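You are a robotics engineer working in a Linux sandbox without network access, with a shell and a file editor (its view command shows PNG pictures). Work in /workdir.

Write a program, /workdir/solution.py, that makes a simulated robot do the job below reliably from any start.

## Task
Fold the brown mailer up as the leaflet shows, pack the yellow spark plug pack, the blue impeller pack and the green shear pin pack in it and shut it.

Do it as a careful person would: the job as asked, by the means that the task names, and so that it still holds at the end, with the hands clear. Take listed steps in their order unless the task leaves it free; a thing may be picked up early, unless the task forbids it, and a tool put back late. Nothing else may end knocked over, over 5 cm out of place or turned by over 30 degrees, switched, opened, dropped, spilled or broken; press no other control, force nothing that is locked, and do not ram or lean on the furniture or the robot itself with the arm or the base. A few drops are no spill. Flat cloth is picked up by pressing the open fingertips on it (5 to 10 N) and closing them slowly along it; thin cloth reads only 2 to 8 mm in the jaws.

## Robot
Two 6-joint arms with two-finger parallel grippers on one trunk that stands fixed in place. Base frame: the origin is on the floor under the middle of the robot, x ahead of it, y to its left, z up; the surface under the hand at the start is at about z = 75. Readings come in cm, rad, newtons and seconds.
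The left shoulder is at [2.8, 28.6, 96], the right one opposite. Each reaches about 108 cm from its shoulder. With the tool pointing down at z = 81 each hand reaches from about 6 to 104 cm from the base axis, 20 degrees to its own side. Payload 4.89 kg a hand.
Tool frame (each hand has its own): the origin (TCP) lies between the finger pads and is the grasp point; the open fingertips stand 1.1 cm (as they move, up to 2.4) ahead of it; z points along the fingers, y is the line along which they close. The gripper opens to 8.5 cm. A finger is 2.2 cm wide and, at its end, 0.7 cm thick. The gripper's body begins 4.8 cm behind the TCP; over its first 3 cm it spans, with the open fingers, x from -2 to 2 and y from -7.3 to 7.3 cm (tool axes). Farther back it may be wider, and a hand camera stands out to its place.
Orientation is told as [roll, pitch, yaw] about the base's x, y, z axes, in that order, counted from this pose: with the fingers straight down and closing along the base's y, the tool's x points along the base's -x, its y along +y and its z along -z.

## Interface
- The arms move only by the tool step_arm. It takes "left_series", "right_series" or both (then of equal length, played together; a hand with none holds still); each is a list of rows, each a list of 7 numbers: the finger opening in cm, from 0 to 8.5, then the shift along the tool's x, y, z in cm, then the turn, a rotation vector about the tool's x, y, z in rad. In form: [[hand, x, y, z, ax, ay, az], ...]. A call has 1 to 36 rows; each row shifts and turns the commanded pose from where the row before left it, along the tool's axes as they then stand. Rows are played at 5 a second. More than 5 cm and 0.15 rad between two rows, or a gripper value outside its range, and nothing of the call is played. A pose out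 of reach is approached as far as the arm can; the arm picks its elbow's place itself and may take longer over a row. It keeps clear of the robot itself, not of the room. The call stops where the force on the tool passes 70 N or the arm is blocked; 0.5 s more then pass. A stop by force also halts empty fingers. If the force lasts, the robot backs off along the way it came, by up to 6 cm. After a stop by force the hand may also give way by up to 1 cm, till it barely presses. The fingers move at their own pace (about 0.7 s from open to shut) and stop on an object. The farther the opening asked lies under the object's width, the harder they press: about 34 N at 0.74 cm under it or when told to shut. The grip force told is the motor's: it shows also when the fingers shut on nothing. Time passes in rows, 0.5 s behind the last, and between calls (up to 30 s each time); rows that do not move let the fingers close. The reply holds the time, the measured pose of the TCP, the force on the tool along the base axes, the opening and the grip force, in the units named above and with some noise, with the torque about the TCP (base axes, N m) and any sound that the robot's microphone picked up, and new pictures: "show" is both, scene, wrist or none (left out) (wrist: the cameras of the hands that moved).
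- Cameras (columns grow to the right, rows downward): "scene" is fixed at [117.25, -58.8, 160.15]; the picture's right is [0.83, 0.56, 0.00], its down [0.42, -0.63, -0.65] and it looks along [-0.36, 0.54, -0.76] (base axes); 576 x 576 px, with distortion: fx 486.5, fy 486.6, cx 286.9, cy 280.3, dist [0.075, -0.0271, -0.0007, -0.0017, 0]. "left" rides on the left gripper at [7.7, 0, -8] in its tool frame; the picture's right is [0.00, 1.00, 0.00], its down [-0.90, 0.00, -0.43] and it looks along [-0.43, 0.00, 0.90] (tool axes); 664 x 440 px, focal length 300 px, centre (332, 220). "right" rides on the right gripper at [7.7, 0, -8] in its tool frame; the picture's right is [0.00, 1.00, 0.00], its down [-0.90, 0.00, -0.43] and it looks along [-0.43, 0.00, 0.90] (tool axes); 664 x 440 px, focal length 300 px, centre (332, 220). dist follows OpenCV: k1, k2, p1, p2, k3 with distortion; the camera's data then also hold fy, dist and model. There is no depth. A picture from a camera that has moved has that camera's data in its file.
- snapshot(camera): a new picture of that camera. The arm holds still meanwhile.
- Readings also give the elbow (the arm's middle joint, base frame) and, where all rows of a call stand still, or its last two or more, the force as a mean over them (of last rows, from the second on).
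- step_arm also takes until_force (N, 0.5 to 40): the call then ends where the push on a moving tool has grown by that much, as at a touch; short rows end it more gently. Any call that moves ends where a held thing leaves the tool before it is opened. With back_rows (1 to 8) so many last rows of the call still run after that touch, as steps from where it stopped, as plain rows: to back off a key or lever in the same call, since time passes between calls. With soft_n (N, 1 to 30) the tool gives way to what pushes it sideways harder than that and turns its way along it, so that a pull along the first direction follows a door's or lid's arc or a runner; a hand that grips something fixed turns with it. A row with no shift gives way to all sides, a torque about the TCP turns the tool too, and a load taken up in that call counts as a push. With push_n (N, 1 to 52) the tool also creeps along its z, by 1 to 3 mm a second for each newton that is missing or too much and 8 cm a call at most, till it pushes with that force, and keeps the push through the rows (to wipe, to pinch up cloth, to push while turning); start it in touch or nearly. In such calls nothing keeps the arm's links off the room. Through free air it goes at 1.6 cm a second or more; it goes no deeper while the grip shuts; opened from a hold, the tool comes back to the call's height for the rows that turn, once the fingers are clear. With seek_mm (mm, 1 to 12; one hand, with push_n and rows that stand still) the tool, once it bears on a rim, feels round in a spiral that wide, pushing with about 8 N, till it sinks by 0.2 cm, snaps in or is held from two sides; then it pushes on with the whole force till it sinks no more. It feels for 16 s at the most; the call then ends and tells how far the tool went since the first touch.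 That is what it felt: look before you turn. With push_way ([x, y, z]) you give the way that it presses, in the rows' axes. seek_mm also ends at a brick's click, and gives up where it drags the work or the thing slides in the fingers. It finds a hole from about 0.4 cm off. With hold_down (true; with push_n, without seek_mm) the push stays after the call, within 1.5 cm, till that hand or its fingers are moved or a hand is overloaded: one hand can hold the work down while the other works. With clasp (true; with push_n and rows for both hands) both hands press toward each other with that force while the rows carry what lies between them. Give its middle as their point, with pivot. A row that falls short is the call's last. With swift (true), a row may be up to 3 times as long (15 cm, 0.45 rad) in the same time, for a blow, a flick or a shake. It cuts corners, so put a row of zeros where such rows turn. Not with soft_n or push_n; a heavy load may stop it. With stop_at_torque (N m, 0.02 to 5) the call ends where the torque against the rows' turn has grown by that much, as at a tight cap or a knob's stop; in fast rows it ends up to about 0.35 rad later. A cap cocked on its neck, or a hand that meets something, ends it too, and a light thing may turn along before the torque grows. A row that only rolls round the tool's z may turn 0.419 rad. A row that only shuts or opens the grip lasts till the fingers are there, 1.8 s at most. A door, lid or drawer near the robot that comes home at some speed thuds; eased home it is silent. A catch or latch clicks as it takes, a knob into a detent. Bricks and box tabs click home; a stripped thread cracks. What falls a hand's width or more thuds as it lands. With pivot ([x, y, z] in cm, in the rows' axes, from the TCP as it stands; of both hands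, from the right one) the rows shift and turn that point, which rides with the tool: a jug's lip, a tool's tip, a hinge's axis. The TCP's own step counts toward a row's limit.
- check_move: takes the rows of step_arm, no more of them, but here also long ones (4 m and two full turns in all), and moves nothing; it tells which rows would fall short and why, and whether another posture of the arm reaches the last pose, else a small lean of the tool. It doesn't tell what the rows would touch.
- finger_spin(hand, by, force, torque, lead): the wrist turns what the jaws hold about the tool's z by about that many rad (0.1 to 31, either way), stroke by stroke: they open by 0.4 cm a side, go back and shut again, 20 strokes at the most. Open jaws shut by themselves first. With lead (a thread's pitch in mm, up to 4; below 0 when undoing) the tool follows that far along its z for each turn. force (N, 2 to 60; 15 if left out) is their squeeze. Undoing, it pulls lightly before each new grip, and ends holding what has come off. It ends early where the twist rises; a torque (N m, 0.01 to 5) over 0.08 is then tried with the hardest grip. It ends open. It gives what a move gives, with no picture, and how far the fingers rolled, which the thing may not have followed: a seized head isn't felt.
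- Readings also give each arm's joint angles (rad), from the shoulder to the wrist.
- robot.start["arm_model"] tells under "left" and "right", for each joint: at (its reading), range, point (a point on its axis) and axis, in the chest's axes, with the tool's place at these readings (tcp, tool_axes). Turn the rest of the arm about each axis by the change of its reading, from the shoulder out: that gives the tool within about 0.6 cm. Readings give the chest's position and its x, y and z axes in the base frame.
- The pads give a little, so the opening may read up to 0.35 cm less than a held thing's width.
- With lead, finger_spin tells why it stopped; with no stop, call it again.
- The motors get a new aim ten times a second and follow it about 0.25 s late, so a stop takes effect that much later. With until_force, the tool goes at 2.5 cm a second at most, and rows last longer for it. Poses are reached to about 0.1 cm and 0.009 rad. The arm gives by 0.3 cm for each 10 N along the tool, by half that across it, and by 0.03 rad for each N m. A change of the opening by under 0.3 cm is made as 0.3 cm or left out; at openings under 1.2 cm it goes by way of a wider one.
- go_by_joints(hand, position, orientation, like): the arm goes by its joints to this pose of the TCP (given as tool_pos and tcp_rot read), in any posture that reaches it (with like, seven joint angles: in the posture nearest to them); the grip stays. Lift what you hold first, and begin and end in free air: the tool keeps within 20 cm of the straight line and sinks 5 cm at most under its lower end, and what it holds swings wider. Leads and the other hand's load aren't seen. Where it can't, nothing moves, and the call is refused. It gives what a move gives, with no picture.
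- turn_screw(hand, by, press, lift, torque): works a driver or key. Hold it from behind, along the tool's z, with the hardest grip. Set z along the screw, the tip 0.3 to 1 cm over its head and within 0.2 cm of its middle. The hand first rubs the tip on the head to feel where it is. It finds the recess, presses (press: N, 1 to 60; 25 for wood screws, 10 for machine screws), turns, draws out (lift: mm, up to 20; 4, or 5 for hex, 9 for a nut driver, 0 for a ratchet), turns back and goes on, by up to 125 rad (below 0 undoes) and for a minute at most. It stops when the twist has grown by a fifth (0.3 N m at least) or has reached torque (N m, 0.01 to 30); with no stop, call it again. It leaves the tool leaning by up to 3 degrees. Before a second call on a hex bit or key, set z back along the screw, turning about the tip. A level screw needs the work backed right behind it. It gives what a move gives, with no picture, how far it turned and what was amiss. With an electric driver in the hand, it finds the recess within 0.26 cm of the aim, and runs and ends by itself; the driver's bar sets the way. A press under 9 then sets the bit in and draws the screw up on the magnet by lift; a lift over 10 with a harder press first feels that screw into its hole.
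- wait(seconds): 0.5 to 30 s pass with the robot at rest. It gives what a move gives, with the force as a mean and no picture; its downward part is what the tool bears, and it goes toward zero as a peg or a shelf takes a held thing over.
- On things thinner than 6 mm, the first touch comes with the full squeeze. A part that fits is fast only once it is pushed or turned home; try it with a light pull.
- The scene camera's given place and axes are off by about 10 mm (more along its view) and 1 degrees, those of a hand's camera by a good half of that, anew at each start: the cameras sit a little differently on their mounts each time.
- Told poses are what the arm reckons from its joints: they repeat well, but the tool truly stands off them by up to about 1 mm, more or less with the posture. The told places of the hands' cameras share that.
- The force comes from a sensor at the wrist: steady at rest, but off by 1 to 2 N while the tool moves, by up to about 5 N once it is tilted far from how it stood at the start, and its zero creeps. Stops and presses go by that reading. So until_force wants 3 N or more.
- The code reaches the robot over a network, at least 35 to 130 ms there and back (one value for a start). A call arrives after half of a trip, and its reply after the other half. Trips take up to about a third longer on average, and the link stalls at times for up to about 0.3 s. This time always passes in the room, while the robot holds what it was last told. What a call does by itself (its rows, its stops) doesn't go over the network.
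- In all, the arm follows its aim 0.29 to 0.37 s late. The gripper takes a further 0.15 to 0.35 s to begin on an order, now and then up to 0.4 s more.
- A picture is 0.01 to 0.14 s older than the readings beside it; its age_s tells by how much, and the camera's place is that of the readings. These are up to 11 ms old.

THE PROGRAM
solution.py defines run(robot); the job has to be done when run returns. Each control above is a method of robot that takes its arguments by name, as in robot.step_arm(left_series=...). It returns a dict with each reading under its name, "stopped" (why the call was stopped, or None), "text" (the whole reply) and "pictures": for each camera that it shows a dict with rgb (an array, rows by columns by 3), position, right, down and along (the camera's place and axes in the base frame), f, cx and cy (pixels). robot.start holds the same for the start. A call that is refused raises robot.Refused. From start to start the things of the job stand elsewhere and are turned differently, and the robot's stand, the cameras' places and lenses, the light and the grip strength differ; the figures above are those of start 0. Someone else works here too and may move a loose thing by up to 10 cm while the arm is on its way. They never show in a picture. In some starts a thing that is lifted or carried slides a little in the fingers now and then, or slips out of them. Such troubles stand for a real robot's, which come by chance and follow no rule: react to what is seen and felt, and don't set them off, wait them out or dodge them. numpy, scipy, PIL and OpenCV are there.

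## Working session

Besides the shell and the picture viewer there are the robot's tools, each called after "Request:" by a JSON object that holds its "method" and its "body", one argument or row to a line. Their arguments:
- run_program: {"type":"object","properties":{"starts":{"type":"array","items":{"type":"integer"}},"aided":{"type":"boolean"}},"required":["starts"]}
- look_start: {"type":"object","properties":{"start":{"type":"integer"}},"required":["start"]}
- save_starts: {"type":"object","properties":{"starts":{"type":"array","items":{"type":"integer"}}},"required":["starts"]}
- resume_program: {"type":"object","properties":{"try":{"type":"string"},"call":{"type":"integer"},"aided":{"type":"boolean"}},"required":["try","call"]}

Start 0 reads:
time: 0.0
left_tool_pos: [53.45, 16.95, 108.62]
left_tcp_rot: [0.0, -0.002, 0.0]
left_contact_force: [0.0, 0.0, 0.0]
left_wrist_torque: [0.0, 0.0, 0.0]
left_finger_gap: 8.52
left_finger_force: 0.0
left_joint angles: [0.234, 0.073, 0.0, 1.641, 1.714, 1.571, 0.234]
left_elbow: [8.9, 40.59, 138.41]
right_tool_pos: [68.5, -25.55, 102.34]
right_tcp_rot: [0.0, 0.0, 0.0]
right_contact_force: [0.0, 0.0, 0.0]
right_wrist_torque: [0.0, 0.0, 0.0]
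right_finger_gap: 8.52
right_finger_force: 0.0
right_joint angles: [0.049, 0.363, 0.0, 1.443, 1.808, 1.573, 0.049]
right_elbow: [21.09, -40.59, 135.71]
chest position: [-0.02, 0.01, 95.99]
chest axes: [[1.0, 0.0, 0.0], [0.0, 1.0, 0.0], [0.0, 0.0, 1.0]]
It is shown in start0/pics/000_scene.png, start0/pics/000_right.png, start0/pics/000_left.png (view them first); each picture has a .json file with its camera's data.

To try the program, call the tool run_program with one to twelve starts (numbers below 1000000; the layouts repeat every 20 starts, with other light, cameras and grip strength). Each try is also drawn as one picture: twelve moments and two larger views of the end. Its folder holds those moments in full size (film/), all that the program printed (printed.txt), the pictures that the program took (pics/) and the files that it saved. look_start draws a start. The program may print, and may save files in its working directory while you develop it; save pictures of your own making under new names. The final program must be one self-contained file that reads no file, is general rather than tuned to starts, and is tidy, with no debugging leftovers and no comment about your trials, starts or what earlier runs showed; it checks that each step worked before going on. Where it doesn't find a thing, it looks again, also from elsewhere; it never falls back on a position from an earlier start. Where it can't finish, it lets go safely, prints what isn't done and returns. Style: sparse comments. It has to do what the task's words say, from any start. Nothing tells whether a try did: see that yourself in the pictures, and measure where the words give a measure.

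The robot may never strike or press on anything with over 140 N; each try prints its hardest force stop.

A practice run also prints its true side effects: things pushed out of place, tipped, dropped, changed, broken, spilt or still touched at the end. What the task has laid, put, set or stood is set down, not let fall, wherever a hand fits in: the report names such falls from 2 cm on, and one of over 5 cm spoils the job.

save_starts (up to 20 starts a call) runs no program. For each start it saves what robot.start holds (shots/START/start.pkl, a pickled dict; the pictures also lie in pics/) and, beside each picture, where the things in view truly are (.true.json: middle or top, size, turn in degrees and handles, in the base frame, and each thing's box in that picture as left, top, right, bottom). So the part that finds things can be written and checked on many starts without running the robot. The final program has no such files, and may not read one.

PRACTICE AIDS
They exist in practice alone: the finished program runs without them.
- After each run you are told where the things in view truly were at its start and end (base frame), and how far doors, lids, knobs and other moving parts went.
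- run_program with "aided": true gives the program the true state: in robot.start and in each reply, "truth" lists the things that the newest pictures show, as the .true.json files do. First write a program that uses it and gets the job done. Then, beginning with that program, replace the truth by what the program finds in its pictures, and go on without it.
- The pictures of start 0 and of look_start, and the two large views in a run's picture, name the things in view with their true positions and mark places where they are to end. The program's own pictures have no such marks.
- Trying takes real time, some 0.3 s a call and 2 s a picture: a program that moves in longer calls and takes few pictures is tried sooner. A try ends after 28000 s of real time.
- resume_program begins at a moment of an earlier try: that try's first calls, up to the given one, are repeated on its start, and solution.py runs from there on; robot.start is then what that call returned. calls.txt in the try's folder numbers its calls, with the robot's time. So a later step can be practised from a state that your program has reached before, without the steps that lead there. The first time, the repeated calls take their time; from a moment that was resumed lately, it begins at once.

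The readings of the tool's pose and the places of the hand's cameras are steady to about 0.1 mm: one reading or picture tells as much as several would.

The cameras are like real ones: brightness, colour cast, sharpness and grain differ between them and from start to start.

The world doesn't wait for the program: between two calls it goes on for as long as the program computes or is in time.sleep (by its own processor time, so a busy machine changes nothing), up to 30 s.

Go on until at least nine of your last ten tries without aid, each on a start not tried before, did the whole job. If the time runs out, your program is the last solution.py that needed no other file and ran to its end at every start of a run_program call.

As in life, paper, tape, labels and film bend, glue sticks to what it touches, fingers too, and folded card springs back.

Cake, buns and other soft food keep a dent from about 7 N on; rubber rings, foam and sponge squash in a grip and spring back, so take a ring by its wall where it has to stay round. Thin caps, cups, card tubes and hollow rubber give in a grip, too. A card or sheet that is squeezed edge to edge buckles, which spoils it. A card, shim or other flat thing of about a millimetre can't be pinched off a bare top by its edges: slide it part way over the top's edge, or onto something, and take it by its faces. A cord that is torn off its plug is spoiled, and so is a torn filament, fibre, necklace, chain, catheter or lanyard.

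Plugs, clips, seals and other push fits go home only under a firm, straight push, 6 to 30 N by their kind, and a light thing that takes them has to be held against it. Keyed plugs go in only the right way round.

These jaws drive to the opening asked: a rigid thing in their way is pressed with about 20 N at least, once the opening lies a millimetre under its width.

```bash
cd /workdir; ls -laR . | head -50; cat start0/pics/*.json; nproc; free -g; python3 -c "import numpy, scipy, cv2, PIL; print(numpy.__version__, scipy.__version__, cv2.__version__, PIL.__version__)"
```

```text
.:
total 16
drwxr-xr-x  4 agent agent 4096 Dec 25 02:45 .
drwxr-xr-x 22 root  root  4096 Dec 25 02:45 ..
drwxr-xr-x  2 agent agent 4096 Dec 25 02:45 pics
drwxr-xr-x  3 agent agent 4096 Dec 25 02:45 start0

./pics:
total 8
drwxr-xr-x 2 agent agent 4096 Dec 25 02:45 .
drwxr-xr-x 4 agent agent 4096 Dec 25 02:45 ..

./start0:
total 12
drwxr-xr-x 3 agent agent 4096 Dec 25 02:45 .
drwxr-xr-x 4 agent agent 4096 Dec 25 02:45 ..
drwxr-xr-x 2 agent agent 4096 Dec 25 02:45 pics

./start0/pics:
total 1276
drwxr-xr-x 2 agent agent   4096 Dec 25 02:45 .
drwxr-xr-x 3 agent agent   4096 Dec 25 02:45 ..
-rw-r--r-- 1 agent agent    193 Jan  1  1970 000_left.json
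-rw-r--r-- 1 agent agent 382788 Jan  1  1970 000_left.png
-rw-r--r-- 1 agent agent    194 Jan  1  1970 000_right.json
-rw-r--r-- 1 agent agent 423313 Jan  1  1970 000_right.png
-rw-r--r-- 1 agent agent    273 Jan  1  1970 000_scene.json
-rw-r--r-- 1 agent agent 473422 Jan  1  1970 000_scene.png
{"position": [45.8, 16.91, 116.63], "right": [0.001, 1.0, -0.0001], "down": [0.9016, -0.0009, 0.4324], "along": [0.4324, -0.0005, -0.9016], "f": 300.5, "cx": 332.0, "cy": 220.0, "age_s": 0.098}{"position": [60.82, -25.63, 110.34], "right": [0.0007, 1.0, -0.0012], "down": [0.902, -0.0001, 0.4318], "along": [0.4318, -0.0013, -0.902], "f": 300.5, "cx": 332.0, "cy": 220.0, "age_s": 0.081}{"position": [117.25, -58.8, 160.15], "right": [0.8313, 0.5558, 0.0], "down": [0.4234, -0.6334, -0.6477], "along": [-0.36, 0.5385, -0.7619], "f": 486.5, "cx": 286.9, "cy": 280.3, "fy": 486.6, "dist": [0.075, -0.0271, -0.0007, -0.0017, 0], "model": "radial", "age_s": 0.088}2
               total        used        free      shared  buff/cache   available
Mem:               3           0           3           0           0           3
Swap:              0           0           0
2.3.5 1.16.1 4.12.0 12.3.0
```

View /workdir/start0/pics/000_scene.png

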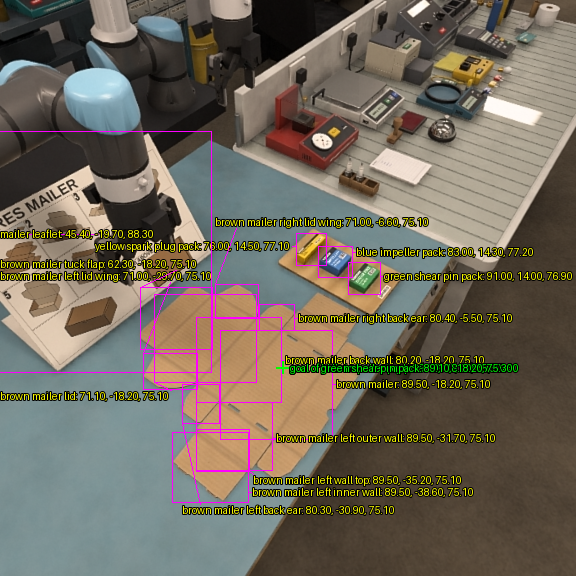

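View /workdir/start0/pics/000_right.png

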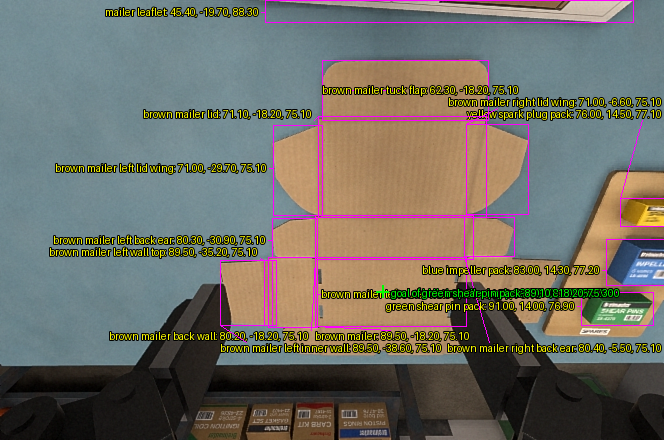

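View /workdir/start0/pics/000_left.png

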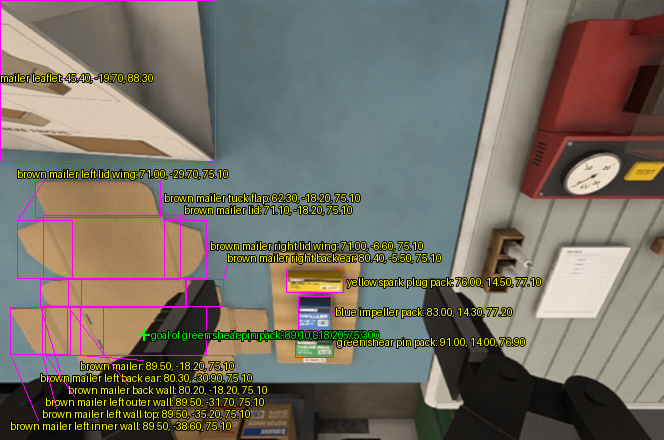

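Request:
{"method": "save_starts", "body": {
  "starts": [0,1,2,3,4,5,6,7,8,9,10,11,12,13,14,15,16,17,18,19]
}}

```text
shots/0: start.pkl, pics/000_scene.true.json, pics/000_right.true.json, pics/000_left.true.json
shots/1: start.pkl, pics/000_scene.true.json, pics/000_right.true.json, pics/000_left.true.json
shots/2: start.pkl, pics/000_scene.true.json, pics/000_right.true.json, pics/000_left.true.json
shots/3: start.pkl, pics/000_scene.true.json, pics/000_right.true.json, pics/000_left.true.json
shots/4: start.pkl, pics/000_scene.true.json, pics/000_right.true.json, pics/000_left.true.json
shots/5: start.pkl, pics/000_scene.true.json, pics/000_right.true.json, pics/000_left.true.json
shots/6: start.pkl, pics/000_scene.true.json, pics/000_right.true.json, pics/000_left.true.json
shots/7: start.pkl, pics/000_scene.true.json, pics/000_right.true.json, pics/000_left.true.json
shots/8: start.pkl, pics/000_scene.true.json, pics/000_right.true.json, pics/000_left.true.json
shots/9: start.pkl, pics/000_scene.true.json, pics/000_right.true.json, pics/000_left.true.json
shots/10: start.pkl, pics/000_scene.true.json, pics/000_right.true.json, pics/000_left.true.json
shots/11: start.pkl, pics/000_scene.true.json, pics/000_right.true.json, pics/000_left.true.json
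shots/12: start.pkl, pics/000_scene.true.json, pics/000_right.true.json, pics/000_left.true.json
shots/13: start.pkl, pics/000_scene.true.json, pics/000_right.true.json, pics/000_left.true.json
shots/14: start.pkl, pics/000_scene.true.json, pics/000_right.true.json, pics/000_left.true.json
shots/15: start.pkl, pics/000_scene.true.json, pics/000_right.true.json, pics/000_left.true.json
shots/16: start.pkl, pics/000_scene.true.json, pics/000_right.true.json, pics/000_left.true.json
shots/17: start.pkl, pics/000_scene.true.json, pics/000_right.true.json, pics/000_left.true.json
shots/18: start.pkl, pics/000_scene.true.json, pics/000_right.true.json, pics/000_left.true.json
shots/19: start.pkl, pics/000_scene.true.json, pics/000_right.true.json, pics/000_left.true.json
```

```bash
cd /workdir; ls shots/0 shots/0/pics; cat shots/0/pics/000_scene.true.json; echo; python3 -c "
import pickle
s=pickle.load(open('shots/0/start.pkl','rb'))
for k,v in s.items():
    if k=='pictures':
        for c,p in v.items(): print(c,{a:(b if a!='rgb' else b.shape) for a,b in p.items()})
    else: print(k,repr(v))
"
```

```text
shots/0:
pics
start.pkl

shots/0/pics:
000_left.json
000_left.png
000_left.true.json
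000_right.json
000_right.png
000_right.true.json
000_scene.json
000_scene.png
000_scene.true.json
{"time_s": 0.0, "things": [{"name": "brown mailer", "centre": [89.5, -18.2, 75.1], "size": [20.6, 12.3, 0.3], "yaw": 90.0, "tilt": 0, "foot_top_z": [75.0, 75.3], "box": [220, 330, 332, 439]}, {"name": "yellow spark plug pack", "centre": [76.0, 14.5, 77.1], "size": [9.0, 2.6, 2.4], "yaw": 88.0, "tilt": 0, "foot_top_z": [75.9, 78.3], "box": [296, 233, 326, 265]}, {"name": "brown mailer inside", "top": [89.1, -18.2, 75.3], "size": [16.2, 9.6], "yaw": 90.0}, {"name": "blue impeller pack", "centre": [83.0, 14.3, 77.2], "size": [5.6, 5.4, 2.6], "yaw": 88.0, "tilt": 0, "foot_top_z": [75.9, 78.5], "box": [318, 246, 352, 277]}, {"name": "green shear pin pack", "centre": [91.0, 14.0, 76.9], "size": [7.0, 4.2, 2.0], "yaw": 88.0, "tilt": 0, "foot_top_z": [75.9, 77.9], "box": [348, 262, 380, 294]}, {"name": "brown mailer left lid wing", "centre": [71.0, -29.7, 75.1], "handles": [[69.7, -32.0, 75.1]], "moves": "turns", "axis": [-1.0, 0.0, 0.0], "pivot": [71.2, -27.4, 75.1], "now": 0.0, "shut_open": [90.0, 0.0], "box": [143, 353, 197, 389]}, {"name": "brown mailer lid", "centre": [71.1, -18.2, 75.1], "moves": "turns", "axis": [0.0, 1.0, 0.0], "pivot": [77.1, -18.2, 75.1], "now": -0.0, "shut_open": [90.0, 0.0], "box": [154, 294, 256, 382]}, {"name": "brown mailer tuck flap", "centre": [62.3, -18.2, 75.1], "handles": [[60.3, -18.2, 75.1]], "moves": "turns", "axis": [0.0, 1.0, 0.0], "pivot": [65.1, -18.2, 75.1], "now": -0.0, "shut_open": [90.0, 0.0], "box": [140, 287, 212, 349]}, {"name": "mailer leaflet", "centre": [45.4, -19.7, 88.3], "size": [42.0, 19.3, 26.5], "yaw": 86.0, "tilt": 0, "foot_top_z": [75.0, 101.5], "box": [-14, 131, 211, 372]}, {"name": "brown mailer left back ear", "centre":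 [80.3, -30.9, 75.1], "handles": [[80.7, -33.1, 75.1]], "moves": "turns", "axis": [-1.0, 0.0, 0.0], "pivot": [80.1, -28.2, 75.1], "now": 0.0, "shut_open": [90.0, 0.0], "box": [182, 384, 219, 423]}, {"name": "brown mailer back wall", "centre": [80.2, -18.2, 75.1], "moves": "turns", "axis": [0.0, 1.0, 0.0], "pivot": [83.4, -18.2, 75.1], "now": -0.0, "shut_open": [90.0, 0.0], "box": [196, 317, 281, 402]}, {"name": "brown mailer right lid wing", "centre": [71.0, -6.6, 75.1], "handles": [[69.7, -4.4, 75.1]], "moves": "turns", "axis": [1.0, 0.0, 0.0], "pivot": [71.3, -9.0, 75.1], "now": 0.0, "shut_open": [90.0, 0.0], "box": [215, 284, 258, 318]}, {"name": "brown mailer left outer wall", "centre": [89.5, -31.7, 75.1], "moves": "turns", "axis": [-1.0, 0.0, 0.0], "pivot": [89.5, -28.5, 75.1], "now": 0.0, "shut_open": [90.0, 0.0], "box": [196, 402, 272, 470]}, {"name": "brown mailer left wall top", "centre": [89.5, -35.2, 75.1], "moves": "turns", "axis": [-1.0, 0.0, 0.0], "pivot": [89.5, -34.8, 75.1], "now": 0.0, "shut_open": [90.0, 0.0], "box": [196, 429, 249, 471]}, {"name": "brown mailer right back ear", "centre": [80.4, -5.5, 75.1], "handles": [[80.8, -3.3, 75.1]], "moves": "turns", "axis": [1.0, 0.0, 0.0], "pivot": [80.2, -8.2, 75.1], "now": 0.0, "shut_open": [90.0, 0.0], "box": [259, 304, 294, 330]}, {"name": "brown mailer left inner wall", "centre": [89.5, -38.6, 75.1], "handles": [[89.5, -40.9, 75.1]], "moves": "turns", "axis": [-1.0, 0.0, 0.0], "pivot": [89.5, -35.5, 75.1], "now": 0.0, "shut_open": [90.0, 0.0], "box": [172, 432, 248, 502]}]}
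stopped None
text 'time: 0.0\nleft_tool_pos: [53.45, 16.95, 108.62]\nleft_tcp_rot: [0.0, -0.002, 0.0]\nleft_contact_force: [0.0, 0.0, 0.0]\nleft_wrist_torque: [0.0, 0.0, 0.0]\nleft_finger_gap: 8.52\nleft_finger_force: 0.0\nleft_joint angles: [0.234, 0.073, 0.0, 1.641, 1.714, 1.571, 0.234]\nleft_elbow: [8.9, 40.59, 138.41]\nright_tool_pos: [68.5, -25.55, 102.34]\nright_tcp_rot: [0.0, 0.0, 0.0]\nright_contact_force: [0.0, 0.0, 0.0]\nright_wrist_torque: [0.0, 0.0, 0.0]\nright_finger_gap: 8.52\nright_finger_force: 0.0\nright_joint angles: [0.049, 0.363, 0.0, 1.443, 1.808, 1.573, 0.049]\nright_elbow: [21.09, -40.59, 135.71]\nchest position: [-0.02, 0.01, 95.99]\nchest axes: [[1.0, 0.0, 0.0], [0.0, 1.0, 0.0], [0.0, 0.0, 1.0]]'
time 0.0
left_tool_pos [53.45, 16.95, 108.62]
left_tcp_rot [0.0, -0.002, 0.0]
left_contact_force [0.0, 0.0, 0.0]
left_wrist_torque [0.0, 0.0, 0.0]
left_finger_gap 8.52
left_finger_force 0.0
left_joint angles [0.234, 0.073, 0.0, 1.641, 1.714, 1.571, 0.234]
left_elbow [8.9, 40.59, 138.41]
right_tool_pos [68.5, -25.55, 102.34]
right_tcp_rot [0.0, 0.0, 0.0]
right_contact_force [0.0, 0.0, 0.0]
right_wrist_torque [0.0, 0.0, 0.0]
right_finger_gap 8.52
right_finger_force 0.0
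right_joint angles [0.049, 0.363, 0.0, 1.443, 1.808, 1.573, 0.049]
right_elbow [21.09, -40.59, 135.71]
chest position [-0.02, 0.01, 95.99]
chest axes [[1.0, 0.0, 0.0], [0.0, 1.0, 0.0], [0.0, 0.0, 1.0]]
scene {'position': array([117.25, -58.8 , 160.15]), 'right': array([0.8313, 0.5558, 0.    ]), 'down': array([ 0.4234, -0.6334, -0.6477]), 'along': array([-0.36  ,  0.5385, -0.7619]), 'f': 486.5, 'cx': 286.9, 'cy': 280.3, 'fy': 486.6, 'dist': array([ 0.075 , -0.0271, -0.0007, -0.0017,  0.    ]), 'model': 'radial', 'age_s': 0.088, 'rgb': (576, 576, 3)}
right {'position': array([ 60.82, -25.63, 110.34]), 'right': array([ 7.0e-04,  1.0e+00, -1.2e-03]), 'down': array([ 9.020e-01, -1.000e-04,  4.318e-01]), 'along': array([ 0.4318, -0.0013, -0.902 ]), 'f': 300.5, 'cx': 332.0, 'cy': 220.0, 'age_s': 0.081, 'rgb': (440, 664, 3)}
left {'position': array([ 45.8 ,  16.91, 116.63]), 'right': array([ 1.e-03,  1.e+00, -1.e-04]), 'down': array([ 9.016e-01, -9.000e-04,  4.324e-01]), 'along': array([ 4.324e-01, -5.000e-04, -9.016e-01]), 'f': 300.5, 'cx': 332.0, 'cy': 220.0, 'age_s': 0.098, 'rgb': (440, 664, 3)}
arm_model {'left': {'at': [0.2337, 0.07383, 0.0, 1.63974, 1.71461, 1.57115, 0.233], 'range': [[-2.96706, 2.96706], [-1.65806, 1.95477], [0.0, 0.0], [0.03491, 2.86234], [-1.15192, 4.76475], [-2.96706, 2.96706], [-3.05433, 3.05433]], 'point': [[6.0, 42.0, 0.0], [2.81, 28.57, 0.0], [2.81, 28.57, 0.0], [8.89, 40.59, 42.38], [46.64, 31.61, 36.8], [43.7, 19.25, 36.8], [53.44, 16.94, 26.81]], 'axis': [[0.0, 0.0, -1.0], [0.2315, 0.9728, 0.0], [0.0, 0.0, 0.0], [0.2315, 0.9728, 0.0], [-0.2315, -0.9728, 0.0], [0.9728, -0.2315, 0.001], [-0.001, 0.0, 1.0]], 'slides': [False, False, False, False, False, False, False], 'tcp': [53.45, 16.94, 12.61], 'tool_axes': [[-1.0, 0.0005, -0.001], [0.0005, 1.0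, 0.0], [0.001, 0.0, -1.0]]}, 'right': {'at': [0.04887, 0.36373, 0.0, 1.44356, 1.80781, 1.57167, 0.04869], 'range': [[-2.96706, 2.96706], [-1.65806, 1.95477], [0.0, 0.0], [0.03491, 2.86234], [-1.15192, 4.76475], [-2.96706, 2.96706], [-3.05433, 3.05433]], 'point': [[6.0, -42.0, 0.0], [5.33, -28.22, 0.0], [5.33, -28.22, 0.0], [21.07, -40.56, 39.72], [59.13, -38.7, 30.53], [58.51, -26.02, 30.53], [68.5, -25.54, 20.54]], 'axis': [[0.0, 0.0, 1.0], [-0.0488, 0.9988, 0.0], [0.0, 0.0, 0.0], [-0.0488, 0.9988, 0.0], [0.0488, -0.9988, 0.0], [-0.9988, -0.0488, -0.0005], [0.0005, -0.0009, -1.0]], 'slides': [False, False, False, False, False, False, False], 'tcp': [68.51, -25.55, 6.33], 'tool_axes': [[-1.0, -0.0001, -0.0005], [-0.0001, 1.0, -0.0009], [0.0005, -0.0009, -1.0]]}}
```

```bash
cd /workdir; mkdir -p v; python3 -c "
from PIL import Image
for part in range(2):
    W=Image.new('RGB',(576*4,576*3))
    for i in range(10):
        im=Image.open(f'shots/{i+10*part}/pics/000_scene.png')
        W.paste(im,((i%4)*576,(i//4)*576))
    W.save(f'v/scenes{part}.png')
im=Image.open('shots/0/pics/000_scene.png'); im.resize((1440,1440),Image.LANCZOS).save('v/s0.png')
"
```

```text
(no output)
```

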